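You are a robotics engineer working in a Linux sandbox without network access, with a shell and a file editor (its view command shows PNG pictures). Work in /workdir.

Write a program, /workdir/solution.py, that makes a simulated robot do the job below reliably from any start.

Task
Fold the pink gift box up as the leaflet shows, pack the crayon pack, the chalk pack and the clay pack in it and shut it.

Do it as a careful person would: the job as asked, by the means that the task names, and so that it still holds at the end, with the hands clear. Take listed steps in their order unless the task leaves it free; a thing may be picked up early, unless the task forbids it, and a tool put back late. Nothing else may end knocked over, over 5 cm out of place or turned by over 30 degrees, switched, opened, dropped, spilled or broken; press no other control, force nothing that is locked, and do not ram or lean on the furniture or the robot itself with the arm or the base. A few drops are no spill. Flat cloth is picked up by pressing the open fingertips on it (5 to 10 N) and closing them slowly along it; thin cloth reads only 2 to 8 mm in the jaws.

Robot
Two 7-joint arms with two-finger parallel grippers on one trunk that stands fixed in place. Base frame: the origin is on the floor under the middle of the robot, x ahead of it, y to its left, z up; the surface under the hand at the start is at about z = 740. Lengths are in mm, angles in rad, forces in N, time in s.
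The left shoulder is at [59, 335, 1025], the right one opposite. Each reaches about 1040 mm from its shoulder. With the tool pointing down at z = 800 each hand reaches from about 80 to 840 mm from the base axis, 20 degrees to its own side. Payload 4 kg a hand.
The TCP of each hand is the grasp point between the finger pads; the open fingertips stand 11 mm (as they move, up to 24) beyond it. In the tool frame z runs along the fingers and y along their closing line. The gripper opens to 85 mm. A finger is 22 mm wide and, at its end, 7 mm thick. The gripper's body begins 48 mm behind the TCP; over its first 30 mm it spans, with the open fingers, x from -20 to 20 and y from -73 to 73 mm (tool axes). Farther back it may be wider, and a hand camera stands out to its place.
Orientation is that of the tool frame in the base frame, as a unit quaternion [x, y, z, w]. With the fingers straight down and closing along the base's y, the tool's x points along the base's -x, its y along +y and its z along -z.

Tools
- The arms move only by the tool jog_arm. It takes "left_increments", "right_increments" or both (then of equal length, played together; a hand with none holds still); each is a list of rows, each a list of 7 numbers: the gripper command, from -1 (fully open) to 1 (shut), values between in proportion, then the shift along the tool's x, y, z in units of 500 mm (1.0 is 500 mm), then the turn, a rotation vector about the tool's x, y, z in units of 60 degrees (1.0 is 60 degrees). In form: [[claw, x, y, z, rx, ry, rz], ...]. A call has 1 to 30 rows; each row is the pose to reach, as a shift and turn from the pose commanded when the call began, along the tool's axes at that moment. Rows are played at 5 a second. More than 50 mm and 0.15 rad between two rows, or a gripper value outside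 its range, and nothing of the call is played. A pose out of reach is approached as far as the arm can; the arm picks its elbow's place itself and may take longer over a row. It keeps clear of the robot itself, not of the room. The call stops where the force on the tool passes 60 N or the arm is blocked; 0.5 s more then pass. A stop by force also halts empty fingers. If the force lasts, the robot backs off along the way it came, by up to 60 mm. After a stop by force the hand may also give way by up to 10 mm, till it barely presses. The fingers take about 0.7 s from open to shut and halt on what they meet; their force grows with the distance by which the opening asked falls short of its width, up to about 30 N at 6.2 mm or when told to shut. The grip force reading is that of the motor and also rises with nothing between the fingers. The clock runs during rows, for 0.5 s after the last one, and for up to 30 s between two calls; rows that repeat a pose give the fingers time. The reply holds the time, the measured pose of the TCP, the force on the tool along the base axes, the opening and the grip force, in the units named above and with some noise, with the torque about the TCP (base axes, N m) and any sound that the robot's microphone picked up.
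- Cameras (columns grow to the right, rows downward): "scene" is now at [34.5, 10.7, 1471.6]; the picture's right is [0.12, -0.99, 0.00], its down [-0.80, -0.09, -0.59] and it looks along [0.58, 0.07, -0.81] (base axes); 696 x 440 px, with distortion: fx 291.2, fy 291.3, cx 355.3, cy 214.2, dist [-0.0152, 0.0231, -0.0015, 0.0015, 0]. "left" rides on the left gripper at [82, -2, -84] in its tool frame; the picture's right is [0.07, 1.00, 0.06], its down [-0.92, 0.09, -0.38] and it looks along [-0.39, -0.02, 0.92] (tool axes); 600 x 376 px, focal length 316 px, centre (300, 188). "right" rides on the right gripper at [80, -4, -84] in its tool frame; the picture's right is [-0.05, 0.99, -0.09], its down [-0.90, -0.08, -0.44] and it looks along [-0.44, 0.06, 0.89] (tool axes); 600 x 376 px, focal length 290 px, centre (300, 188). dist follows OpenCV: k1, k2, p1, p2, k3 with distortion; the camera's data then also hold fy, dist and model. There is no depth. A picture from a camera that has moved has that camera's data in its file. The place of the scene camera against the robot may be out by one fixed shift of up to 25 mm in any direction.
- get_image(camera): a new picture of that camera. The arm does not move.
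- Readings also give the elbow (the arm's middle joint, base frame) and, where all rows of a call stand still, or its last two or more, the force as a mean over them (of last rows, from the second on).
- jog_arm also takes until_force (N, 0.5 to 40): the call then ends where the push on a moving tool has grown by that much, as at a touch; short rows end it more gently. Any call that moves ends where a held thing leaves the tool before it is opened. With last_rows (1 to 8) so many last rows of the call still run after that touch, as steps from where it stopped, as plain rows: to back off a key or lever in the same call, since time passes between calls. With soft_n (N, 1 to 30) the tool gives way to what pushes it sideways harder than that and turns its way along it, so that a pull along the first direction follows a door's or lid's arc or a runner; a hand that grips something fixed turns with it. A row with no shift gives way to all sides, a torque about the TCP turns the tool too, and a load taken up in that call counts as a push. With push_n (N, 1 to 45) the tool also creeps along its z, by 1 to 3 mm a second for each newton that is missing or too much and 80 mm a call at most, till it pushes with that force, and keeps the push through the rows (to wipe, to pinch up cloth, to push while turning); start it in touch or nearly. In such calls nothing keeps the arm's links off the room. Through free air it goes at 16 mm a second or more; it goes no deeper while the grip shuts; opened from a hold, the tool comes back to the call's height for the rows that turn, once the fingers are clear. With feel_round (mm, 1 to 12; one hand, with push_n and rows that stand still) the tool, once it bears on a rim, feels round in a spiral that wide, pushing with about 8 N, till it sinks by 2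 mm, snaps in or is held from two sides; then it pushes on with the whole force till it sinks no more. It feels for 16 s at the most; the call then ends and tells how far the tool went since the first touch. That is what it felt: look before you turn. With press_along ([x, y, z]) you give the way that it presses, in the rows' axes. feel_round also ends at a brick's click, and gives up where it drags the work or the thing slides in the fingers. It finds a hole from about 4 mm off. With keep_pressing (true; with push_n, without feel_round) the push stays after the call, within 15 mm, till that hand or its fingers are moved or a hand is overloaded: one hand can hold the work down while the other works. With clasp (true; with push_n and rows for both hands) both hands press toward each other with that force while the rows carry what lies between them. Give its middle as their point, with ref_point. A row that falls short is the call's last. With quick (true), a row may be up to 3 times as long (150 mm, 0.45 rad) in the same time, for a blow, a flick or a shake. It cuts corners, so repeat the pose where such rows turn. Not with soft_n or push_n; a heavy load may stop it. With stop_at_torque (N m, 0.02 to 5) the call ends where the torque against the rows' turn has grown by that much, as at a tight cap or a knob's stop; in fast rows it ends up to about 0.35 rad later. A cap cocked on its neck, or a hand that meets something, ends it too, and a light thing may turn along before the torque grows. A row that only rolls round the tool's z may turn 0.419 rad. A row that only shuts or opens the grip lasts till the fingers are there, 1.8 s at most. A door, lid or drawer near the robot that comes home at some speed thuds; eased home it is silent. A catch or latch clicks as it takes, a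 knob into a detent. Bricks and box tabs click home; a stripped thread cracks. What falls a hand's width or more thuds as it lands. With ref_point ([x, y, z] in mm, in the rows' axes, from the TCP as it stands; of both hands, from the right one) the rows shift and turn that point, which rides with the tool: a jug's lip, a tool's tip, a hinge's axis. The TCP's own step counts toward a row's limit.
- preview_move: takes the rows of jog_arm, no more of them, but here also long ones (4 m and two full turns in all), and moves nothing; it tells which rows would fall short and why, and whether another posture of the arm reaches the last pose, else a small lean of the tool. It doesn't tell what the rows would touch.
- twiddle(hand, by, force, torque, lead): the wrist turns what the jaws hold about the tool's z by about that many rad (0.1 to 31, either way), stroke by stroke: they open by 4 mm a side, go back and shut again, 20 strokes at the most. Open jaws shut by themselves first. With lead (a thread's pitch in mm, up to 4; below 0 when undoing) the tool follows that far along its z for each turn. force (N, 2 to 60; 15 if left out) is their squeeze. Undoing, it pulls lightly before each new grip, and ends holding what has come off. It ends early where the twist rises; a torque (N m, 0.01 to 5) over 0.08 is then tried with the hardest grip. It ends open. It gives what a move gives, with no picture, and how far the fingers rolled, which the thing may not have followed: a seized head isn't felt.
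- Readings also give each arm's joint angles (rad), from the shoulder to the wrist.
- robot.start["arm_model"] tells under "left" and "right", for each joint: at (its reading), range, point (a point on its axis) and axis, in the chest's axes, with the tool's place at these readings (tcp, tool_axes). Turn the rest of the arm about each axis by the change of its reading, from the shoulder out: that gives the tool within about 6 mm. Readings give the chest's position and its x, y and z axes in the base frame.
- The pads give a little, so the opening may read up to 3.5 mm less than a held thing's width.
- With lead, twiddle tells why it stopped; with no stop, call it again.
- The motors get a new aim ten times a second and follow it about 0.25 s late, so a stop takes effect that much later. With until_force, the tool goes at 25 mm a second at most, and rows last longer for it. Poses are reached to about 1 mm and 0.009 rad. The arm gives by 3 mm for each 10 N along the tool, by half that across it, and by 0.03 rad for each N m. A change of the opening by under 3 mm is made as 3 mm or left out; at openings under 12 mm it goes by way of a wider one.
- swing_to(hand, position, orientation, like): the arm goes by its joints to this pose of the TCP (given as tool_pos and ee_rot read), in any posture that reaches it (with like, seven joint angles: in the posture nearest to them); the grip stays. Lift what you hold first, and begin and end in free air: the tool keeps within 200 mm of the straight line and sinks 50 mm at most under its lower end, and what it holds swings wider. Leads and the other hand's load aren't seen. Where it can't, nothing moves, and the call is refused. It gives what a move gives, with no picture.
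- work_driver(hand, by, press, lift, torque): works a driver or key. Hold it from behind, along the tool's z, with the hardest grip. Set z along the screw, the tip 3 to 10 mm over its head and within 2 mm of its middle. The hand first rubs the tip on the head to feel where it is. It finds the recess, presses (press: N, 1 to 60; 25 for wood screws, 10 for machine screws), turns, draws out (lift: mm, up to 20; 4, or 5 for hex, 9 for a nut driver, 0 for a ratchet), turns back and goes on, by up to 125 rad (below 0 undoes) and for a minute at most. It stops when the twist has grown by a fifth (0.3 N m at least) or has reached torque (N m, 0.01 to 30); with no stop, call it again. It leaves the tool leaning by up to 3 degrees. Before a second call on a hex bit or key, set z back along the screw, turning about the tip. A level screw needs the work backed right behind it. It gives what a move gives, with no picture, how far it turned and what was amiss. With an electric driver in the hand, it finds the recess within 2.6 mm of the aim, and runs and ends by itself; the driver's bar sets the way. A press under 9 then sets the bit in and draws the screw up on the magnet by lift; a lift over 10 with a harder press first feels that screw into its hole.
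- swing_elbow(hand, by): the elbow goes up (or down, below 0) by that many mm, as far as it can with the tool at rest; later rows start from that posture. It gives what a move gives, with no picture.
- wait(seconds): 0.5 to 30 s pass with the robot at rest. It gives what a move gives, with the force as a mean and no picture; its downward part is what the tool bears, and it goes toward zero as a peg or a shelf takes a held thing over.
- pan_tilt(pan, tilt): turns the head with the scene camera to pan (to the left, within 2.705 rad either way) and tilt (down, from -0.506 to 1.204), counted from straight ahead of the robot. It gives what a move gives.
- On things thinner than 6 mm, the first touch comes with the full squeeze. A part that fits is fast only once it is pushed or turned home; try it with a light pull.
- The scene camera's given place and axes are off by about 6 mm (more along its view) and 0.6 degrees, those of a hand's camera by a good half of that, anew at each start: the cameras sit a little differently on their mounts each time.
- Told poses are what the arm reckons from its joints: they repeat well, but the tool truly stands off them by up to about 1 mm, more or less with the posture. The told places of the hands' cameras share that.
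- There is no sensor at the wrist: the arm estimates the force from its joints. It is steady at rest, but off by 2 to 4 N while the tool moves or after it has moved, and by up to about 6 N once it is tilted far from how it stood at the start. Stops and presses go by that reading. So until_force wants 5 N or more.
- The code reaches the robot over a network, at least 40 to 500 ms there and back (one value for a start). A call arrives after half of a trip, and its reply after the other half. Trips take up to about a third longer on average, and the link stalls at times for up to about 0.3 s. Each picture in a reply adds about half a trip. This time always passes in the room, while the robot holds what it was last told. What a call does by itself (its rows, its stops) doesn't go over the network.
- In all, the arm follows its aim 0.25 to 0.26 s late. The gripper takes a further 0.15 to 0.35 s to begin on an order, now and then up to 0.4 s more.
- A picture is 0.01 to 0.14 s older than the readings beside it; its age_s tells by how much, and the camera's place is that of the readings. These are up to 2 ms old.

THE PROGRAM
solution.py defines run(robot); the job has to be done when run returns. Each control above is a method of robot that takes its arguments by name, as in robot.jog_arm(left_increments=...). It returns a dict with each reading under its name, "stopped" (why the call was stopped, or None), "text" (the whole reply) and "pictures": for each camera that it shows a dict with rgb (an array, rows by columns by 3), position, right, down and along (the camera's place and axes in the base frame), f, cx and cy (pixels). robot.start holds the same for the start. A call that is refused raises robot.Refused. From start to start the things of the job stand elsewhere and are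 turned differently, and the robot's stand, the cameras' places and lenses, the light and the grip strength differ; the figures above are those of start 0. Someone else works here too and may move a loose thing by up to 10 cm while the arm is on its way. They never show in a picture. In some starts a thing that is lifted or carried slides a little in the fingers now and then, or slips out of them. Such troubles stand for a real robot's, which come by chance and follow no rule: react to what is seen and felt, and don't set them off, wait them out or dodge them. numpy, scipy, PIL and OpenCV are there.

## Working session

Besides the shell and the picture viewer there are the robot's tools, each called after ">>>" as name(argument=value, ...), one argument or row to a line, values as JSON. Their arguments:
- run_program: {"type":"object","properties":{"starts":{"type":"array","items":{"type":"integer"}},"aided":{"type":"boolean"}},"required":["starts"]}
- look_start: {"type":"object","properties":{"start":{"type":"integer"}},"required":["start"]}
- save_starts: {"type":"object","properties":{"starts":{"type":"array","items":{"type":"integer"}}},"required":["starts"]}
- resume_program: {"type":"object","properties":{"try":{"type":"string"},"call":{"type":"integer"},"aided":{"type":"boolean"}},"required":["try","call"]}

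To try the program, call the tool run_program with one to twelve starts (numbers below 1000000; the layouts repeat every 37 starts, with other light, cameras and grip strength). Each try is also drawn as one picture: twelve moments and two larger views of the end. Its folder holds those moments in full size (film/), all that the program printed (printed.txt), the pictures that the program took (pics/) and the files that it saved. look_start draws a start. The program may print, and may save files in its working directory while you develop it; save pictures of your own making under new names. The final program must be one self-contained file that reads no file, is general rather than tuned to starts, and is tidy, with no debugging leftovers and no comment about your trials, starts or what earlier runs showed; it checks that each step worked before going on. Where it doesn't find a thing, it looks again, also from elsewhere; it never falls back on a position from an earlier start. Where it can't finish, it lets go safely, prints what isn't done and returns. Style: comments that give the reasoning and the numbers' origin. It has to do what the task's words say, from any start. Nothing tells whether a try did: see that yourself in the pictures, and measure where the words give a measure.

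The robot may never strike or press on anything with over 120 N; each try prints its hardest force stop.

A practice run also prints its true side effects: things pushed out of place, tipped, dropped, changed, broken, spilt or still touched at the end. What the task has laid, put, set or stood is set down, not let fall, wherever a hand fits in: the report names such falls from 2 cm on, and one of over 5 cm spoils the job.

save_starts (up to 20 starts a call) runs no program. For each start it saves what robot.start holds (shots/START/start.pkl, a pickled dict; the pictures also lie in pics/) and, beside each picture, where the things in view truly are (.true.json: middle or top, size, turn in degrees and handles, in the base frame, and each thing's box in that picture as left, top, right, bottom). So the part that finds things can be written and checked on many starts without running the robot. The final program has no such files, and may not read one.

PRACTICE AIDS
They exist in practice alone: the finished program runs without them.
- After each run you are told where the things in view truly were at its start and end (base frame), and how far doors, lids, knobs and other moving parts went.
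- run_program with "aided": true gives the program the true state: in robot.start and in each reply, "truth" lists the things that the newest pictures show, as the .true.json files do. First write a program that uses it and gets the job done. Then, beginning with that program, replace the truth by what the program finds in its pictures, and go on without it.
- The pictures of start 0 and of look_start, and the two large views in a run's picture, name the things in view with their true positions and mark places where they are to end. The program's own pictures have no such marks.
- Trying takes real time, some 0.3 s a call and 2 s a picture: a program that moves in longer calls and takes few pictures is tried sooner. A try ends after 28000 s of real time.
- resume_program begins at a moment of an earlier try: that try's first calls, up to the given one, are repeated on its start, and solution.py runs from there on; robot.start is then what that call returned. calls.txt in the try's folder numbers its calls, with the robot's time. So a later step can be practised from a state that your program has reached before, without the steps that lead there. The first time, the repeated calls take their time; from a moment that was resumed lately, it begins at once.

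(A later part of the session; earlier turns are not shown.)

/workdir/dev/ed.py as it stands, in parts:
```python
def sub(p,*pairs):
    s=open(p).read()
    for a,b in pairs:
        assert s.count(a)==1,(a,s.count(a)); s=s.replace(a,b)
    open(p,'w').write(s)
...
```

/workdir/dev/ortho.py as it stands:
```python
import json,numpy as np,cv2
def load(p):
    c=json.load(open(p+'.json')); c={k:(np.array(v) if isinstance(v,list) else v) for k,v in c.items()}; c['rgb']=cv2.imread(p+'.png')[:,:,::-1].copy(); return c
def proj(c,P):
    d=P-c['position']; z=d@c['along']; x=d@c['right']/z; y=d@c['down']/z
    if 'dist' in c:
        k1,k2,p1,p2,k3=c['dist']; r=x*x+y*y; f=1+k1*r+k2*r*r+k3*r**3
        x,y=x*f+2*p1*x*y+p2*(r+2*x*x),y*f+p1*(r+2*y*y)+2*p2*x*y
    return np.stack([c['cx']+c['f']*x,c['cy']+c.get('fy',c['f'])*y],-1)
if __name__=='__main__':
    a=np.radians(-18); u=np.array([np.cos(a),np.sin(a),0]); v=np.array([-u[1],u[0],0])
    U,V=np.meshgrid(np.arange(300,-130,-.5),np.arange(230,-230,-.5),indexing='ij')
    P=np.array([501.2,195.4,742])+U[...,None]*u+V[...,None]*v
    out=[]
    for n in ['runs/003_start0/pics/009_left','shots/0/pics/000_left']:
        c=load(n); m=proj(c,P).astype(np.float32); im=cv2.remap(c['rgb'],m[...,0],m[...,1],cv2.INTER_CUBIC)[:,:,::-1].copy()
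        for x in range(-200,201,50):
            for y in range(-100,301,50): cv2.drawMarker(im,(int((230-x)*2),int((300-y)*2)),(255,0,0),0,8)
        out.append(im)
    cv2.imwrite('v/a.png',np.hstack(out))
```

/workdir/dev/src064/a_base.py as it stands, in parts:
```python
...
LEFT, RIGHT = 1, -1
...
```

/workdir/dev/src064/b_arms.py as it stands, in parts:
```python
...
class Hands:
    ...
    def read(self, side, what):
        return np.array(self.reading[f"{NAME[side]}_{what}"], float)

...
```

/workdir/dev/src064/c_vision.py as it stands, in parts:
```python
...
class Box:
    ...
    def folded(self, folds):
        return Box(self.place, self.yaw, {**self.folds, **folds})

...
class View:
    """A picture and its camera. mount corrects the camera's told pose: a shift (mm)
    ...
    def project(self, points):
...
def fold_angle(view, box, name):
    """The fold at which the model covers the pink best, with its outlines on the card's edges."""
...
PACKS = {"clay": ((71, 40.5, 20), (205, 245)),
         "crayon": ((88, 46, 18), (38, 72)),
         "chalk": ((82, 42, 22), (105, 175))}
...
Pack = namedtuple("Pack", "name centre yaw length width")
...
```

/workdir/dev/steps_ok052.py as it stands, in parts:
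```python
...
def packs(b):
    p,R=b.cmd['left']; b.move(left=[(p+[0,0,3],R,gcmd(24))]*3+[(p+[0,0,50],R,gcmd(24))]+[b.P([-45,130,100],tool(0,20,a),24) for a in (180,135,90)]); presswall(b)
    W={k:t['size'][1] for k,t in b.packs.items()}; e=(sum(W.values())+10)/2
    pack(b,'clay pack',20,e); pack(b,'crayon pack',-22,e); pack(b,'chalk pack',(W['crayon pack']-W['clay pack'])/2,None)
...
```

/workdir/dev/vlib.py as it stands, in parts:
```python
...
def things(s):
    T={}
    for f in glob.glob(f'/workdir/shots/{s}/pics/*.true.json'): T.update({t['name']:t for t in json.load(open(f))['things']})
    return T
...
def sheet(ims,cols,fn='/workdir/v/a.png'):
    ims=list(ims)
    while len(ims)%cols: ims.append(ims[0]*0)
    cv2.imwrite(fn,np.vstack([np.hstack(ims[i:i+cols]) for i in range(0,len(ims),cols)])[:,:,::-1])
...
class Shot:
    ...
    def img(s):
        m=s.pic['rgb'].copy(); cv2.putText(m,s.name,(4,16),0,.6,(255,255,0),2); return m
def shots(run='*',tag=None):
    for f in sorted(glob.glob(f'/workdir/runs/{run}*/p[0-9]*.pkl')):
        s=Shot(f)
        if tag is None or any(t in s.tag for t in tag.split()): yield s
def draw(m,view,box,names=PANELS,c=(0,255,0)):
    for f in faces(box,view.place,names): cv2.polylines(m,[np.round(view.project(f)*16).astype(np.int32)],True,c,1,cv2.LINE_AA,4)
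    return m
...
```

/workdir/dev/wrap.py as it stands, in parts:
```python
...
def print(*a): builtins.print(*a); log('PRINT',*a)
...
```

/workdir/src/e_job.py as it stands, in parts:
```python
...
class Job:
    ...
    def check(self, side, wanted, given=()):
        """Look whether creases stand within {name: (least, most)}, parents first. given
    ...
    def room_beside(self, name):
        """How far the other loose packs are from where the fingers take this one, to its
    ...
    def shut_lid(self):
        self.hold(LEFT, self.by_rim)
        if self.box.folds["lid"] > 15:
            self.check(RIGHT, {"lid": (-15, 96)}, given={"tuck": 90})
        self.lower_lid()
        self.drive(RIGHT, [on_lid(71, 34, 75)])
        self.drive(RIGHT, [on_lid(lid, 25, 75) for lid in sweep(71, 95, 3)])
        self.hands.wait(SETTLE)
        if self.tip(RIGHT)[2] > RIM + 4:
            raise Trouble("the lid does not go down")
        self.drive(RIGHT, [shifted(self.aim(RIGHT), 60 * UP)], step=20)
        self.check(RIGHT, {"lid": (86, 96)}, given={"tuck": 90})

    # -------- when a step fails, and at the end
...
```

```bash
cd /workdir && sed -n 1,290p src/c_vision.py; cat dev/vlib.py
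```

```text
# ---------------------------------------------------------------- the box as a model

Panel = namedtuple("Panel", "parent crease outward outline")
FRONT, BACK = -1, 1


def blank_panels():
    """Each panel with its crease and its outline (u, v) on the flat blank."""
    def both_sides(half):
        return half + [(u, -v) for u, v in half[::-1]]

    def both_ends(half):
        return half + [(-u, v) for u, v in half[::-1]]

    panels = {
        "floor": Panel(None, 0, (0, 0), both_sides([(-FLOOR_U, FLOOR_V), (FLOOR_U, FLOOR_V)])),
        "front": Panel("floor", FLOOR_U, (-1, 0),
                       both_sides([(-FLOOR_U, EAR_V), (-114.9, EAR_V), (-114.9, 10), (-108, 7), (-105, 2)])),
        "back": Panel("floor", FLOOR_U, (1, 0), both_sides([(FLOOR_U, EAR_V), (114.6, EAR_V)])),
        "lid": Panel("back", 114.6, (1, 0), both_sides([(114.6, LID_V), (222.5, LID_V)])),
        "tuck": Panel("lid", 222.5, (1, 0),
                      both_sides([(222.5, 77.8), (256, 77.8), (265, 75.3), (271, 70), (275.5, 63), (276.5, 56)])),
    }
    for side in SIDES:
        def add(name, parent, crease, outline):
            panels[name, side] = Panel(parent, crease, (0, side), [(u, side * v) for u, v in outline])

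        for end, wall in ((FRONT, "front"), (BACK, "back")):
            ear = ((59, EAR_V), (59, 142.7), (97, 142.7), (111.2, 116.5), (112.6, EAR_V))
            add(wall + " ear", wall, EAR_V, [(end * u, v) for u, v in ear])
        add("outer", "floor", FLOOR_V, both_ends([(58.1, FLOOR_V), (58.1, 151.3)]))
        add("top", ("outer", side), 151.3, both_ends([(54, 151.3), (54, 157.8)]))
        tab = ((40.5, 214.4), (39.5, 217.1), (20, 217.1), (19, 214.4))
        add("inner", ("top", side), 157.8, both_ends([(54, 157.8), (51, 214.4), *tab]))
        bow = ((116, LID_V), (121, 96), (132, 110.5), (147, 122), (165, 131.3))
        add("wing", "lid", LID_V, [*bow, (201, 131.3), (218.3, LID_V)])
    return panels


PANELS = blank_panels()


def along_outline(outline, spacing=5):
    """Points on a closed outline, clear of its corners, and its outward normal at each."""
    corners = np.array(outline, float)
    sense = np.sign(cv2.contourArea(corners.astype(np.float32), oriented=True))
    points, normals = [], []
    for a, b in zip(corners, np.roll(corners, -1, axis=0)):
        length = np.linalg.norm(b - a)
        for t in np.linspace(0, 1, int(length / spacing) + 1)[1:-1]:
            points.append(a + t * (b - a))
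            normals.append(sense * np.array([b[1] - a[1], a[0] - b[0]]) / length)
    return np.array(points), np.array(normals)


class Box:
    """Where the box stands, and by how much its creases are folded."""

    def __init__(self, place, yaw, folds=()):
        self.place, self.yaw, self.folds = np.array(place, float), yaw, dict(folds)
        self.axes = turn(UP, yaw)

    def moved(self, x, y, yaw):
        return Box(self.place + (x, y, 0), self.yaw + yaw, self.folds)

    def folded(self, folds):
        return Box(self.place, self.yaw, {**self.folds, **folds})

    def to_base(self, points):
        return self.place + np.asarray(points, float) @ self.axes.T

    def from_base(self, points):
        return (points - self.place) @ self.axes

    def pose_to_base(self, pose):
        return Pose(self.to_base(pose.tcp), self.axes @ pose.axes, pose.opening)

    def pose_from_base(self, pose):
        return Pose(self.from_base(pose.tcp), self.axes.T @ pose.axes, pose.opening)

    def on_face(self, name, flat, eye):
        """Blank points (u, v) of a panel in the box frame, on the face turned to the eye."""
        points, normal = np.c_[flat, np.zeros(len(flat))], UP
        while name != "floor":
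            parent, crease, (u, v), _ = PANELS[name]
            hinge, fold = crease * np.array([u, v, 0]), turn((v, -u, 0), self.folds.get(name, 0))
            points, normal, name = hinge + (points - hinge) @ fold.T, fold @ normal, parent
        return points + MID * (UP + normal * np.sign(normal @ (self.from_base(eye) - points[0])))


# ---------------------------------------------------------------- pictures

class View:
    """A picture and its camera. mount corrects the camera's told pose: a shift (mm)
    and a turn (degrees) along the camera's own axes."""

    def __init__(self, picture, mount=np.zeros(6)):
        self.picture = picture
        axes = np.column_stack([picture["right"], picture["down"], picture["along"]])
        self.place = picture["position"] + axes @ mount[:3]
        self.axes = axes @ cv2.Rodrigues(np.radians(mount[3:]))[0]

    def project(self, points):
        picture = self.picture
        x, y, z = np.moveaxis((points - self.place) @ self.axes, -1, 0)
        x, y = (np.clip(c / np.maximum(z, 1), -20, 20) for c in (x, y))
        k1, k2, p1, p2, k3 = picture.get("dist", np.zeros(5))
        r = np.minimum(x * x + y * y, 2.5)      # the polynomial only holds within the picture
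        gain = 1 + k1 * r + k2 * r ** 2 + k3 * r ** 3
        x, y = (x * gain + 2 * p1 * x * y + p2 * (r + 2 * x * x),
                y * gain + 2 * p2 * x * y + p1 * (r + 2 * y * y))
        return np.stack([picture["cx"] + picture["f"] * x, picture["cy"] + picture.get("fy", picture["f"]) * y], -1)

    def colours(self, pixels):
        """The colours at a 2-D array of pixels; NaN outside the picture."""
        return pick(self.picture["rgb"], pixels)

    def plan_view(self, grid):
        return self.colours(self.project(grid.points))


def pick(image, pixels):
    pixels = np.clip(pixels, -9, 9999).astype(np.float32)
    return cv2.remap(image.astype(np.float32), pixels, None, cv2.INTER_LINEAR, borderValue=(np.nan,) * 3)


class Grid:
    """Square cells on a level plane round a point; rows run along x, columns along y."""

    def __init__(self, centre, radius, cell):
        steps = np.arange(-(radius // cell), radius // cell + 1) * cell
        x, y = np.meshgrid(steps, steps, indexing="ij")
        self.points, self.cell = np.stack([x, y, 0 * x], -1) + np.array(centre, float), cell

    def cells(self, points):
        """Column and row of points."""
        return (points - self.points[0, 0])[..., 1::-1] / self.cell

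    def paint(self, polygons):
        return paint(self.points.shape, [self.cells(p) for p in polygons])


def paint(shape, polygons):
    mask = np.zeros(shape[:2], np.uint8)
    for polygon in polygons:
        cv2.fillPoly(mask, [np.round(16 * polygon).astype(np.int32)], 1, shift=4)
    return mask


def tint(rgb):
    """How far red and blue outweigh green; a log ratio, which shadows leave as it is."""
    return np.log((rgb[..., 0] + rgb[..., 2] + 16) / (2 * rgb[..., 1] + 16))


PINK = 0.21     # whatever the colour cast, the card's tint lies this far above the table's


def faces(box, eye, names=PANELS):
    return [box.to_base(box.on_face(name, PANELS[name].outline, eye)) for name in names]


def find_blank(view, centre, radius):
    """Search a plan view for the flat blank's shape, at any turn. None if it isn't there."""
    grid, patch = Grid(centre, radius + 300, 6), Grid((0, 0, 0), 312, 6)
    pink = tint(view.plan_view(grid))
    pink = np.nan_to_num(np.clip((pink - np.nanmedian(pink)) / PINK, 0, 1), nan=0.3)     # unseen: undecided
    best, box = 0.4, None
    for yaw in range(-180, 180, 2):
        shape = patch.paint(faces(Box((0, 0, 0), yaw), UP))
        border = cv2.dilate(shape, np.ones((11, 11))) - shape
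        contrast = cv2.filter2D(pink, -1, shape / shape.sum() - border / border.sum())
        if contrast.max() > best:
            best, box = contrast.max(), Box(grid.points.reshape(-1, 3)[contrast.argmax()], yaw)
    return box


def outline_in_view(view, box, name):
    """Points on a panel's outline (box frame), their pixels and the normals there."""
    flat, outward = along_outline(PANELS[name].outline)
    points = box.on_face(name, flat, view.place)
    pixels = view.project(box.to_base(points))
    ahead, out = (view.project(box.to_base(box.on_face(name, flat + step, view.place))) - pixels
                  for step in (outward[:, ::-1] * (1, -1), outward))
    normals = ahead[:, ::-1] * (1, -1) / (np.linalg.norm(ahead, axis=1, keepdims=True) + 1e-9)
    return points, pixels, normals * np.sign((normals * out).sum(1, keepdims=True))


def edge_marks(view, box, names, reach):
    """Where these panels should stand out against the table, look for the step from pink
    to grey, up to reach pixels away. Gives model points, found pixels and normals."""
    points, pixels, normals = map(np.vstack, zip(*(outline_in_view(view, box, name) for name in names)))
    offsets = np.arange(-reach - 4, reach + 4.1, 0.25)
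    lines = pixels[:, None] + offsets[:, None] * normals[:, None]
    model = pick(paint(view.picture["rgb"].shape, [view.project(f) for f in faces(box, view.place)]), lines)
    rgb = view.colours(lines)
    keep = (np.isfinite(rgb).all(axis=(1, 2)) & (model[:, offsets > 2] == 0).all(1)
            & (model[:, (offsets > -5) & (offsets < -2)] > 0).all(1))
    if not keep.any():
        return points[keep], pixels[keep], normals[keep]
    points, lines, normals, rgb = points[keep], lines[keep], normals[keep], rgb[keep]
    # Unlike the tint, the excess over green falls off evenly across a blurred edge,
    # toward black as well as toward grey.
    excess = rgb @ (1, -2 * np.exp(np.median(tint(rgb[:, -1]))), 1)
    fall = -ndimage.gaussian_filter1d(excess, 4, axis=1, order=1)
    each, at = np.arange(len(fall)), 16 + fall[:, 16:-16].argmax(1)
    inside, outside = (each, at - 16), (each, at + 16)
    seen = ((tint(rgb[inside]) - tint(rgb[outside]) > 0.4 * PINK) & (abs(offsets[at]) < reach)
            & (rgb[outside][:, 1] > 0.5 * rgb[inside][:, 1]))       # else a black finger hides it
    return points[seen], lines[each, at][seen], normals[seen]


def misfit(view, box, marks):
    points, pixels, normals = marks
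    return ((view.project(box.to_base(points)) - pixels) * normals).sum(1)


def best_fit(errors, x, scale):
    """Gauss-Newton steps in which errors well over scale hardly count."""
    for _ in range(10):
        error = errors(x)
        slopes = np.column_stack([(errors(x + step) - error) / 0.01 for step in 0.01 * np.eye(len(x))])
        weighted = slopes.T / (1 + (error / scale) ** 2)
        x = x - np.linalg.solve(weighted @ slopes + 0.1 * np.eye(len(x)), weighted @ error)
    return x


REACHES = (20, 12, 6, 3)        # pixels; each round searches closer to the last fit


def locate(view, box, names):
    """The box's place and turn from the outline of these panels. None if it doesn't fit."""
    for reach in REACHES:
        marks = edge_marks(view, box, names, reach)
        if len(marks[0]) < 25:
            return None
        box = box.moved(*best_fit(lambda x: misfit(view, box.moved(*x), marks), np.zeros(3), reach / 4))
    return box if np.median(abs(misfit(view, box, marks))) < 1 else None


def family(name):
    """A panel and all that hangs on it."""
    return [name] + [n for child in PANELS if PANELS[child].parent == name for n in family(child)]


def pinkness(view):
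    """1 on the card, -1 on the table and 0 where it is too dark to tell, as on the fingers."""
    rgb = cv2.GaussianBlur(view.picture["rgb"].astype(np.float32), (0, 0), 1)
    return np.clip(3 * (tint(rgb) - tint(grey_of(view))) / PINK - 1, -1, 1) * (rgb.max(-1) > 45)


def search(view, box):
    """Roughly where the box is after it has been pushed by up to 12 cm."""
    pink = pinkness(view)
    shapes = [box.from_base(face) for face in faces(box, view.place)]
    shifts = range(-120, 121, 15)
    return max((box.moved(*by) for by in product(shifts, shifts, range(-30, 31, 10))),
               key=lambda b: pink[paint(pink.shape, [view.project(b.to_base(s)) for s in shapes]) > 0].sum())


def fold_angle(view, box, name):
    """The fold at which the model covers the pink best, with its outlines on the card's edges."""
    smooth = cv2.GaussianBlur(np.log(view.picture["rgb"] + 25.0), (0, 0), 1)
    edges = np.tanh(cv2.morphologyEx(smooth, cv2.MORPH_GRADIENT, np.ones((3, 3))).max(-1) / 0.2) - 0.3
    pink = pinkness(view)
    edges = np.where(cv2.dilate(pink, np.ones((7, 7))) > 0.5, edges, edges.clip(max=0))

    def agreement(angle):
        shapes = [view.project(face) for face in faces(box.folded({name: angle}), view.place)]
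        lines = cv2.polylines(np.zeros(edges.shape, np.uint8), [p.round().astype(np.int32) for p in shapes], True, 1, 3)
        return edges[lines > 0].sum() + 0.2 * pink[paint(pink.shape, shapes) > 0].sum()

    return max(range(-40, 97 if name == "lid" else 131), key=agreement)      # the lid stops on its wings


def covered(view, points, grey):
    """The share of a 2-D array of points at which something other than card is seen."""
    hue, depth = hue_and_depth(view.colours(view.project(points)), grey)
    return 1 - np.mean((hue > 300) & (hue < 355) & (depth > 0.15))


def calibrate(box, pictures):
    """The flat blank's pose and both hand cameras' mounts, from (side, picture) pairs.

    A mount's error turns with the hand and the blank does not, so pictures at several
    spins tell the two apart. The mounts are known to about 4 mm and 0.4 degrees.
    """
    spread = np.tile([4, 4, 4, 0.4, 0.4, 0.4], 2)

import sys,json,glob,pickle,time; sys.path.insert(0,'/workdir/dev')
from scipy.optimize import least_squares
from ortho import load
for f in sorted(glob.glob('/workdir/src/*.py')): exec(compile(open(f).read(),f,'exec'))
def things(s):
    T={}
    for f in glob.glob(f'/workdir/shots/{s}/pics/*.true.json'): T.update({t['name']:t for t in json.load(open(f))['things']})
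    return T
def truebox(s):
    t=things(s)['pink gift box']; return Box([*t['centre'][:2],(t['centre'][2]-1.5+t['foot_top_z'][0])/2],t['yaw']+90)
def sheet(ims,cols,fn='/workdir/v/a.png'):
    ims=list(ims)
    while len(ims)%cols: ims.append(ims[0]*0)
    cv2.imwrite(fn,np.vstack([np.hstack(ims[i:i+cols]) for i in range(0,len(ims),cols)])[:,:,::-1])
_w=open('/workdir/dev/wrap.py').read()
exec(_w[_w.index('SH={'):_w.index('class Spy')])
FN={'B':'back','F':'front','lid':'lid','tk':'tuck'}
for _s,_c in((1,'l'),(-1,'r')): FN.update({_c.upper()+'O':('outer',_s),_c.upper()+'T':('top',_s),_c.upper()+'I':('inner',_s),_c+'be':('back ear',_s),_c+'fe':('front ear',_s),_c+'w':('wing',_s)})
class Shot:
    def __init__(s,f):
        d=pickle.load(open(f,'rb')); vars(s).update(d); s.f=f; s.name=f.split('/')[-2].replace('start','')+':'+f[-7:-4]; st=s.state
        s.side={'left':1,'right':-1}.get(s.cam,0); s.view=View(s.pic,st['mounts'][1].get(s.side,np.zeros(6)))
        if not s.side: s.view.place=s.view.place+st['scene_shift'][1]
        s.box=Box(*st['box'][1:]) if st['box'][0] else None; s.table=st['table'][1]
        tb=true_box(s.truth); s.true=tb and Box((*tb.place[:2],s.table),tb.yaw,{FN[k]:v for k,v in s.folds.items()})
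    def img(s):
        m=s.pic['rgb'].copy(); cv2.putText(m,s.name,(4,16),0,.6,(255,255,0),2); return m
def shots(run='*',tag=None):
    for f in sorted(glob.glob(f'/workdir/runs/{run}*/p[0-9]*.pkl')):
        s=Shot(f)
        if tag is None or any(t in s.tag for t in tag.split()): yield s
def draw(m,view,box,names=PANELS,c=(0,255,0)):
    for f in faces(box,view.place,names): cv2.polylines(m,[np.round(view.project(f)*16).astype(np.int32)],True,c,1,cv2.LINE_AA,4)
    return m
def small(m,k): return cv2.resize(m,None,fx=k,fy=k,interpolation=cv2.INTER_AREA)
def maps(run,k=1.3):
    ims=[]
    for d in sorted(glob.glob(f'/workdir/runs/{run}*')):
        s=Shot(sorted(glob.glob(d+'/p[0-9]*.pkl'))[0]); view=View(s.pic); seen=find_blank(view,(500,100,740),500); sh=pickle.load(open(d+'/state1.pkl','rb'))[1]['scene_shift'][1]; view.place=view.place+sh
        packs=[p for n in PACKS for p in [find_pack(view,n,(550,-50,756),550,.8,grey_of(view))] if p]
        M=TableMap(view,Box(seen.place+sh,seen.yaw),packs); g=M.work_place(); m=np.nan_to_num(view.plan_view(M.grid))
        m[M.taken]=m[M.taken]*.7+(70,0,0); m[M.loose]+=(0,50,0); m[M.raised]=m[M.raised]*.5+(0,0,120); m[M.tall]=(255,255,0); m=m.clip(0,255).astype(np.uint8)
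        for f in faces(g,UP): cv2.polylines(m,[M.grid.cells(f).round().astype(np.int32)],True,(0,255,0))
        b=Box(seen.place+sh,seen.yaw); print(d[-8:],M.first_leg(b,np.r_[(g.place-b.place)[:2],wrap(g.yaw-b.yaw)]).round()); m=cv2.resize(m[::-1,::-1],None,fx=k,fy=k); cv2.putText(m,f"{d.split('start')[-1]}: {g.place[0]:.0f},{g.place[1]:.0f},{g.yaw} n{len(packs)}",(4,m.shape[0]-8),0,.6,(255,255,0),2); ims.append(m)
    return ims
_cal={}
def recal(s):
    d=s.f.rsplit('/',1)[0]
    if d not in _cal:
        S=[x for x in map(Shot,sorted(glob.glob(d+'/p0[0-6]*.pkl'))) if 'measure' in x.tag][:6]; _cal[d]=calibrate(S[0].true,[(x.side,x.pic) for x in S])[1]
    s.view=View(s.pic,_cal[d][s.side]); return s
```

```bash
cd /workdir && export OMP_NUM_THREADS=1 && sed -n '/== 17/,$p' runs/065_start36/log.txt | head -48 | cut -c1-170; cat > /tmp/a.py <<'EOF'
exec(open('/workdir/dev/vlib.py').read())
ims=[]
for run in ('065_start36','061_start99','059_start97','061_start22'):
    S=list(shots(run,'shut_lid'))[:1]
    for s in S:
        b=s.box
        a=fold_angle(s.view,b.folded({'tuck':90}),'lid')
        print(s.name,a,s.folds['lid'],b.folds)
        m=s.img(); draw(m,s.view,b.folded({'tuck':90,'lid':a}),['lid','back'])
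        ims.append(m)
sheet(ims,2)
EOF
python3 /tmp/a.py
```

```text
== 17 shut_lid call 264
265 641s lower_lid654/approach box0,0,0 y0 t0 |r 31,-36,224 w85.3 
266 645s shut_lid669/lower_lid657 lid=50 |r -42,-6,118 F1,1,5 w85.3 
267 648s shut_lid669/lower_lid658 tk=95 lid=57 |r -25,-5,106 F-5,1,5 w43.2 
268 652s shut_lid669/lower_lid660 box1,0,0 y0 t0 tk=104 lid=75 |r -33,-5,80 F-5,3,3 w38.9 
269 654s shut_lid670 tk=100 |r -50,-4,89 w75.6 
270 656s shut_lid671 tk=88 lid=92 |r -63,-4,60 F-1,1,6 w76.3 
271 667s shut_lid672 wait: 
272 669s shut_lid675 |r -63,-4,117 w75.6 
273 674s look135/approach B=91 |r 25,-190,200 w0.0 
274 674s look835/look136 get_image:right
  LOOK moved 1.7,0.5,-0.6 err 0.9,0.6,-0.7
  CHECK {'lid': 85}
PRINT Trying again: a crease stands at 85 degrees instead of 86..96.
275 674s clear_hands833 get_image:scene box-1,-1,0 y1 t0
276 677s clear_hands685/let_go |r 40,-215,263 w24.1 
277 678s clear_hands833/clear_hands687 |r 40,-214,263 w24.1 
278 680s clear_hands685/let_go |l -25,128,122 w44.6 
279 681s clear_hands833/clear_hands687 |l -25,128,180 w44.6 
280 681s clear_hands833 get_image:scene
281 685s approach |l 25,190,200 w0.0 
282 687s look135/approach |r 25,-190,199 w0.0 
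283 687s look835/look136 get_image:right
  LOOK moved -0.4,-0.1,0.3 err 0.4,0.5,-0.2
284 692s by_rim105/approach box0,-1,0 y0 t0 |l -22,118,90 w36.0 
285 692s press |l -22,97,73 w36.0 
286 694s press |l -22,97,58 F-3,-4,10 w36.4 
287 695s press |l -21,97,58 F-3,-4,15 w36.7 
288 696s look135/approach |r 25,-190,199 w0.0 
289 696s look835/look136 get_image:right
  LOOK moved -0.2,-0.1,0.1 err 0.3,0.4,-0.3
290 697s look135/approach box0,0,0 y0 t0 |r 25,-190,199 w0.0 
291 697s look835/look136 get_image:right
  LOOK moved -0.1,-0.0,0.0 err 0.2,0.3,-0.3
  CHECK {'lid': 85}
292 702s lower_lid654/approach |r -25,-34,194 w85.3 
293 704s shut_lid669/lower_lid657 |r -41,-5,117 w85.3 
294 708s shut_lid669/lower_lid658 |r -23,-4,106 w42.5 
295 711s shut_lid669/lower_lid660 |r -30,-5,79 w38.5 
296 713s shut_lid670 |r -49,-4,89 w75.2 
297 715s shut_lid671 |r -61,-5,61 F1,0,6 w76.0 
298 726s shut_lid672 wait: 
299 727s shut_lid675 |r -63,-5,118 w75.2 
300 731s look135/approach |r 25,-190,200 w0.0 
301 731s look835/look136 get_image:right
  LOOK moved 0.5,0.0,-0.3 err 0.7,0.4,-0.6
  CHECK {'lid': 85}
PRINT Trying again: a crease stands at 85 degrees instead of 86..96.
065_36:274 85 91.5 {'front': 89, 'back': 89, ('front ear', -1): 90, ('back ear', -1): 90, ('front ear', 1): 90, ('back ear', 1): 90, ('outer', 1): 90, ('top', 1): 90, ('inner', 1): 90, ('outer', -1): 90, ('top', -1): 90, ('inner', -1): 90, ('wing', 1): 94, ('wing', -1): 96, 'tuck': 53, 'lid': np.float64(91.0)}
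061_99:286 -1 -1.1 {'front': 89, 'back': 89, ('front ear', -1): 90, ('back ear', -1): 90, ('front ear', 1): 90, ('back ear', 1): 90, ('outer', 1): 90, ('top', 1): 90, ('inner', 1): 90, ('outer', -1): 90, ('top', -1): 90, ('inner', -1): 90, ('wing', 1): 93, ('wing', -1): 94, 'tuck': 50, 'lid': -1}
059_97:241 -1 -1.2 {'front': 89, 'back': 89, ('front ear', -1): 90, ('back ear', -1): 90, ('front ear', 1): 90, ('back ear', 1): 90, ('outer', 1): 90, ('top', 1): 90, ('inner', 1): 90, ('outer', -1): 90, ('top', -1): 90, ('inner', -1): 90, ('wing', 1): 96, ('wing', -1): 97, 'tuck': 53, 'lid': -1}
061_22:256 -2 -1.1 {'front': 89, 'back': 89, ('front ear', -1): 90, ('back ear', -1): 90, ('front ear', 1): 90, ('back ear', 1): 90, ('outer', 1): 90, ('top', 1): 90, ('inner', 1): 90, ('outer', -1): 90, ('top', -1): 90, ('inner', -1): 90, ('wing', 1): 93, ('wing', -1): 94, 'tuck': 56, 'lid': -2}
```

View /workdir/v/a.png

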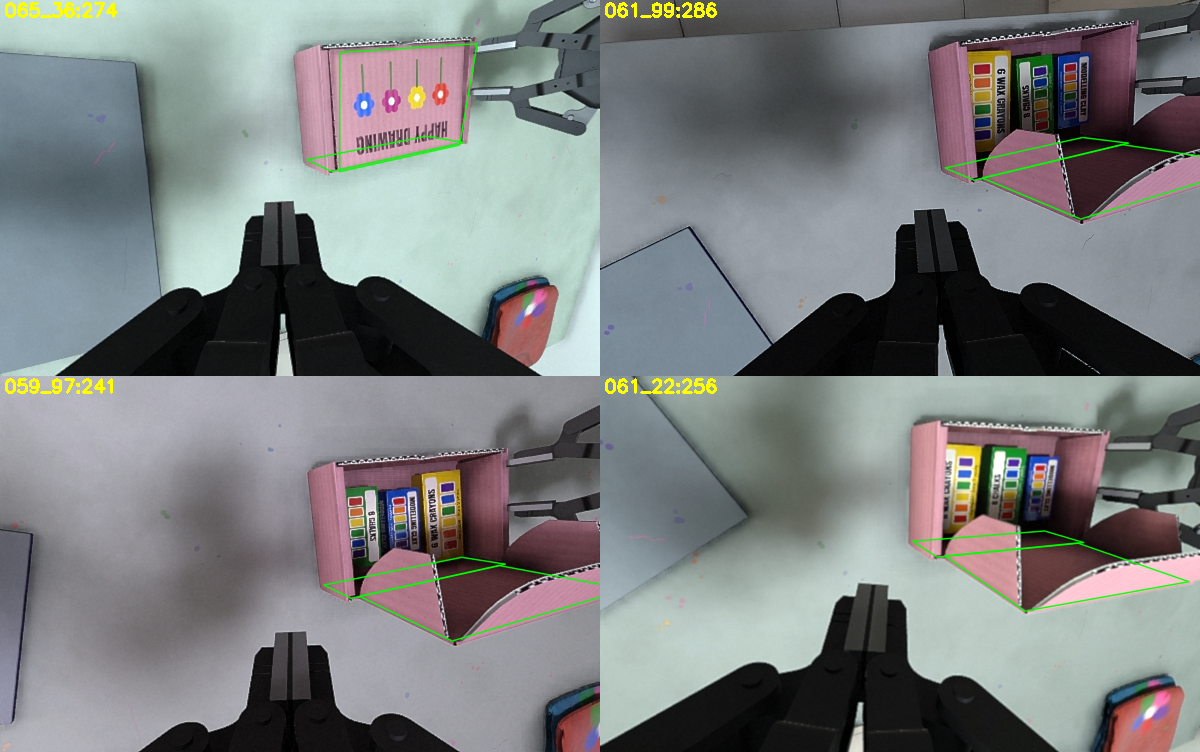

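```bash
cd /workdir && python3 - <<'EOF'
exec(open('dev/ed.py').read())
sub(E,("""        self.check(RIGHT, {"lid": (86, 96)}, given={"tuck": 90})
""","""        self.check(RIGHT, {"lid": (80, 96)}, given={"tuck": 90})        # from above, a shut lid reads to 6 degrees
"""))
EOF
sed -n 290,420p src/c_vision.py; awk 'length>120{print FILENAME":"FNR": "length}' src/*.py
```

```text
    def unpack(x):
        mounts = dict(zip(SIDES, np.split(x[3:] * spread, 2)))
        return box.moved(*x[:3]), mounts, [View(picture, mounts[side]) for side, picture in pictures]

    def errors(x):
        blank, _, views = unpack(x)
        return np.concatenate([misfit(v, blank, m) for v, m in zip(views, marks)] + [x[3:]])

    x = np.zeros(15)
    for reach in REACHES:
        blank, _, views = unpack(x)
        marks = [edge_marks(view, blank, PANELS, reach) for view in views]
        x = best_fit(errors, x, reach / 4)
    if min(len(m[0]) for m in marks) < 60 or np.percentile(abs(errors(x)), 80) > 1.2:
        return None
    return unpack(x)[:2]


# Each pack's usual size and the hues of its wrapper. Sizes differ by up to 8 percent.
PACKS = {"clay": ((71, 40.5, 20), (205, 245)),
         "crayon": ((88, 46, 18), (38, 72)),
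         "chalk": ((82, 42, 22), (105, 175))}
BOARD = 6.0         # the packs lie on a board of this thickness
Pack = namedtuple("Pack", "name centre yaw length width")


def hue_and_depth(rgb, grey):
    """Hue and saturation, with grey as the white point. Dark pixels count as pale."""
    rgb = np.nan_to_num(rgb / grey).astype(np.float32)
    return cv2.cvtColor(rgb, cv2.COLOR_RGB2HSV)[..., 0], np.ptp(rgb, axis=-1) / (rgb.max(-1) + 0.1)


def grey_of(view):
    """The colour of the table and floor, which make up most of the paler pixels."""
    rgb = view.picture["rgb"][::4, ::4].reshape(-1, 3).astype(float)
    rgb = rgb[(rgb.min(1) > 0.6 * rgb.max(1)) & (rgb[:, 1] > 50)]
    return np.median(rgb[tint(rgb) <= np.median(tint(rgb))], axis=0)


def find_pack(view, name, centre, radius, tolerance, grey):
    """The patch of the wrapper's colour that is nearest to the pack in size, or None.

    centre lies at half the pack's height: there the outline of its top and of the sides
    that the camera sees comes out even about the true middle.
    """
    (length, width, height), (low, high) = PACKS[name]
    grid = Grid(centre, radius, 1 if radius < 250 else 2)
    hue, depth = hue_and_depth(view.plan_view(grid), grey)
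    pack = None
    for least in (0.2, 0.3, 0.4):       # glare pales a wrapper, and the board is bluish
        wrapper = ((hue > low) & (hue < high) & (depth > least)).astype(np.uint8)
        for contour in cv2.findContours(cv2.morphologyEx(wrapper, cv2.MORPH_CLOSE, np.ones((3, 3))),
                                        cv2.RETR_EXTERNAL, cv2.CHAIN_APPROX_SIMPLE)[0]:
            rim = grid.points[contour[:, 0, 1], contour[:, 0, 0], :2]
            (x, y), (a, b), yaw = cv2.minAreaRect(rim.astype(np.float32))
            yaw += 90 * (a < b)
            sight = (view.place - (x, y, centre[2])) @ turn(UP, yaw)
            for across, up, doubt in ((width, height, 0), (height, width, 0.15)):       # flat, or on its side
                size = (max(a, b), min(a, b)) - up * abs(sight[:2]) / sight[2]
                miss = doubt + (abs(size - (length, across)) / (length, width)).sum()
                if miss < tolerance:
                    tolerance, pack = miss, Pack(name, np.array([x, y, centre[2]]), yaw, *size)
    return pack


def strip(front, back, half):
    return [np.array([(front, -half, 0), (front, half, 0), (back, half, 0), (back, -half, 0)])]


class TableMap:
    """What lies round the flat blank, from one picture of the head camera."""

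    def __init__(self, view, blank, packs):
        self.grid = grid = Grid((500, 150, blank.place[2]), 600, 4)
        rgb, grey = np.nan_to_num(view.plan_view(grid)), grey_of(view)
        # Table and shadows are smooth. Things and the table's own edge show sharp detail,
        # and the blur widens them by some 15 mm, which serves as a margin. Specks don't count.
        bare = cv2.dilate(grid.paint(faces(blank, view.place)), np.ones((7, 7))) == 0
        fine, coarse = (cv2.GaussianBlur(np.log(rgb + 25) * bare[..., None], (0, 0), blur)
                        / (cv2.GaussianBlur(1.0 * bare, (0, 0), blur)[..., None] + 1e-6) for blur in (1, 2.7))
        detail = ndimage.binary_erosion(bare, iterations=2) & (abs(fine - coarse).max(-1) > 0.018)
        labels = ndimage.label(detail)[0]
        things = detail & (np.bincount(labels.ravel()) > 100)[labels]
        # Whatever has a strong colour and is no pack may be as tall as a bottle.
        self.raised = (hue_and_depth(rgb, grey)[1] > 0.45) & (rgb.max(-1) > 0.6 * grey.mean())
        self.tall = self.raised.copy()
        for pack in packs:
            self.tall &= np.linalg.norm(grid.points - pack.centre, axis=-1) > 80
        loose = things & (ndimage.distance_transform_edt(~self.raised) < 20)        # with the packs' board
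        self.loose = ndimage.binary_dilation(loose, iterations=3)
        # The blank may hide a stretch of the table's edge, which runs straight on under it.
        self.taken, seen = things.copy(), ndimage.binary_erosion(bare, iterations=4)
        edge = seen * (1.0 * (things & ~loose) - 0.9)
        for yaw in range(-40, 41, 2):
            left, right = (self.count(edge, strip(0, 400, 0), yaw + side * 90) for side in SIDES)
            self.taken |= ~seen & (left > 0.5) & (right > 0.5)

    def count(self, cells, shapes, yaw):
        """For each place on the map, how many of these cells the turned shapes cover there."""
        zone = Grid((0, 0, 0), 460, self.grid.cell).paint([shape @ turn(UP, yaw).T for shape in shapes])
        return cv2.filter2D(cells.astype(np.float32), -1, zone.astype(np.float32))

    def work_place(self):
        """Where to fold: on bare table, as near as may be to where both arms work best."""
        # Flaps may overhang the table, but not the floor, nor where the left hand presses.
        # Beyond the side flaps, fingers need room over low things and hands over tall ones.
        needs = ((self.taken, strip(-62, 276, 100) + strip(-25, 25, 175)), (self.loose, faces(Box((0, 0, 0), 0), UP)),
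                 (self.raised, strip(-45, 45, 270)), (self.tall, strip(-58, 220, 390)))
        (x, y, _), best = np.moveaxis(self.grid.points, -1, 0), np.inf
        for yaw in range(-10, 11, 5):       # turned further, the arms get in each other's way
            # At about 3, an arm is at the end of its reach in some step.
            cost = ((x - 470) / 80) ** 2 + ((y - 150) / 100) ** 2 + (yaw / 16) ** 2
            cost += 50 * (cost - 3).clip(0) + sum(0.2 * self.count(*need, yaw) for need in needs)
            if cost.min() < best:
                best, place = cost.min(), Box(self.grid.points.reshape(-1, 3)[cost.argmin()], yaw)
        return place

    def first_leg(self, blank, whole):
        """Of a move (x, y, turn) of the blank: all of it, or else the turn or the shift
        alone, if the blank then sweeps over less of what lies on the table."""
        def swept(leg):
            moves = [by for t in sweep(0, 1, 0.1) for by in (t * leg, leg + t * (whole - leg))]
            area = self.grid.paint([face for by in moves for face in faces(blank.moved(*by), UP)])
            return area[self.loose].sum() + 25 * (leg is not whole)

        return min((whole, whole * (0, 0, 1), whole * (1, 1, 0)), key=swept)
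src/e_job.py:309: 122
src/e_job.py:394: 123
src/e_job.py:491: 122
src/e_job.py:495: 123
```

```bash
cd /workdir && export OMP_NUM_THREADS=1 && cat > /tmp/a.py <<'EOF'
exec(open('/workdir/dev/vlib.py').read())
class J(Job):
    def __init__(s): pass
for st in range(37):
    T=things(st); j=J()
    def mk():
        d={}
        for n in PACKS:
            t=T.get(n+' pack')
            if t:
                sz=t['size']; yaw=t['yaw']+(90 if sz[0]<sz[1] else 0)
                d[n]=Pack(n,np.array(t['centre']),yaw,max(sz[:2]),min(sz[:2]))
        return d
    j.packs=mk(); o=f'{st:2d} fixed '
    for n in ('crayon','chalk'):
        r=j.room_beside(n); o+=f"{n}:{r.round().astype(int)}{'*' if min(r)<22 else ' '} "; j.packs.pop(n,None)
    j.packs=mk(); o+=' greedy '
    for _ in range(2):
        n=max(j.packs,key=lambda n: min(*j.room_beside(n), 25) + max(j.room_beside(n)) / 5)
        r=j.room_beside(n); o+=f"{n}:{r.round().astype(int)}{'*' if min(r)<22 else ' '} "; j.packs.pop(n)
    if '*' in o: print(o)
print(things(0)['crayon pack'], things(0).get('box leaflet'))
# leaflets
ims=[]
for st in range(0,37,3):
    T=things(st); t=T.get('box leaflet')
    if not t: continue
    p=pickle.load(open(f'/workdir/shots/{st}/start.pkl','rb'))['pictures']['scene']; v=View(p); c=v.project(np.array(t['centre'],float))
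    ims.append(cv2.resize(cv2.getRectSubPix(p['rgb'],(130,90),tuple(c)),None,fx=3,fy=3,interpolation=cv2.INTER_CUBIC))
sheet(ims[:9],3)
EOF
python3 /tmp/a.py; ls v pics | head -60
```

```text
 8 fixed crayon:[16 34]* chalk:[60 60]   greedy clay:[22 60]  crayon:[16 60]* 
11 fixed crayon:[15 37]* chalk:[60 60]   greedy clay:[38 60]  chalk:[44 49]  
14 fixed crayon:[60 19]* chalk:[60 57]   greedy clay:[60 32]  chalk:[45 60]  
19 fixed crayon:[13 60]* chalk:[56 50]   greedy chalk:[56 50]  crayon:[13 60]* 
21 fixed crayon:[17 43]* chalk:[60 60]   greedy clay:[60 42]  chalk:[37 60]  
22 fixed crayon:[60 55]  chalk:[60 18]*  greedy crayon:[60 55]  clay:[40 49]  
24 fixed crayon:[42 60]  chalk:[60 16]*  greedy crayon:[42 60]  clay:[36 60]  
27 fixed crayon:[60 21]* chalk:[60 22]*  greedy clay:[24 60]  crayon:[60 21]* 
30 fixed crayon:[30 60]  chalk:[58 18]*  greedy crayon:[30 60]  clay:[30 53]  
35 fixed crayon:[60 18]* chalk:[60 53]   greedy clay:[60 29]  chalk:[45 46]  
{'name': 'crayon pack', 'centre': [740.0, -153.0, 755.0], 'size': [84.0, 44.0, 19.0], 'yaw': 99.0, 'tilt': 0, 'foot_top_z': [745.0, 764.0], 'box': [34, 244, 104, 277]} None
pics:

v:
a.png
b.png
s.png
```

View /workdir/v/a.png

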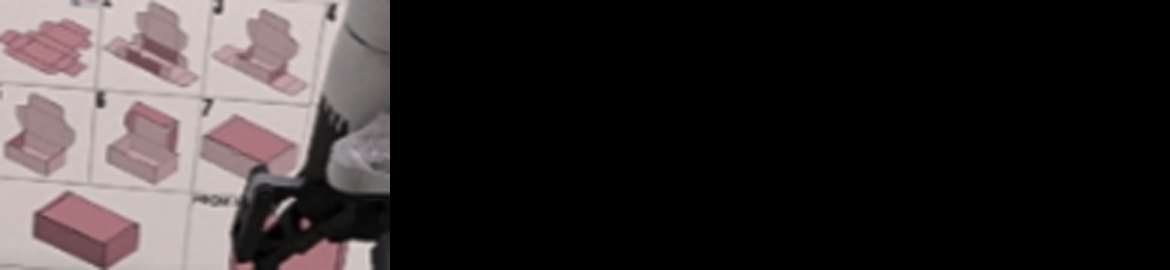

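```bash
cd /workdir && export OMP_NUM_THREADS=1 && cat > /tmp/a.py <<'EOF'
exec(open('/workdir/dev/vlib.py').read())
ims=[]
for d in sorted(glob.glob('/workdir/runs/065*')):
    s=Shot(sorted(glob.glob(d+'/p[0-9]*.pkl'))[0]); ims.append(s.img()[:230,:660])
sheet(ims,2)
EOF
python3 /tmp/a.py
```

```text
(no output)
```

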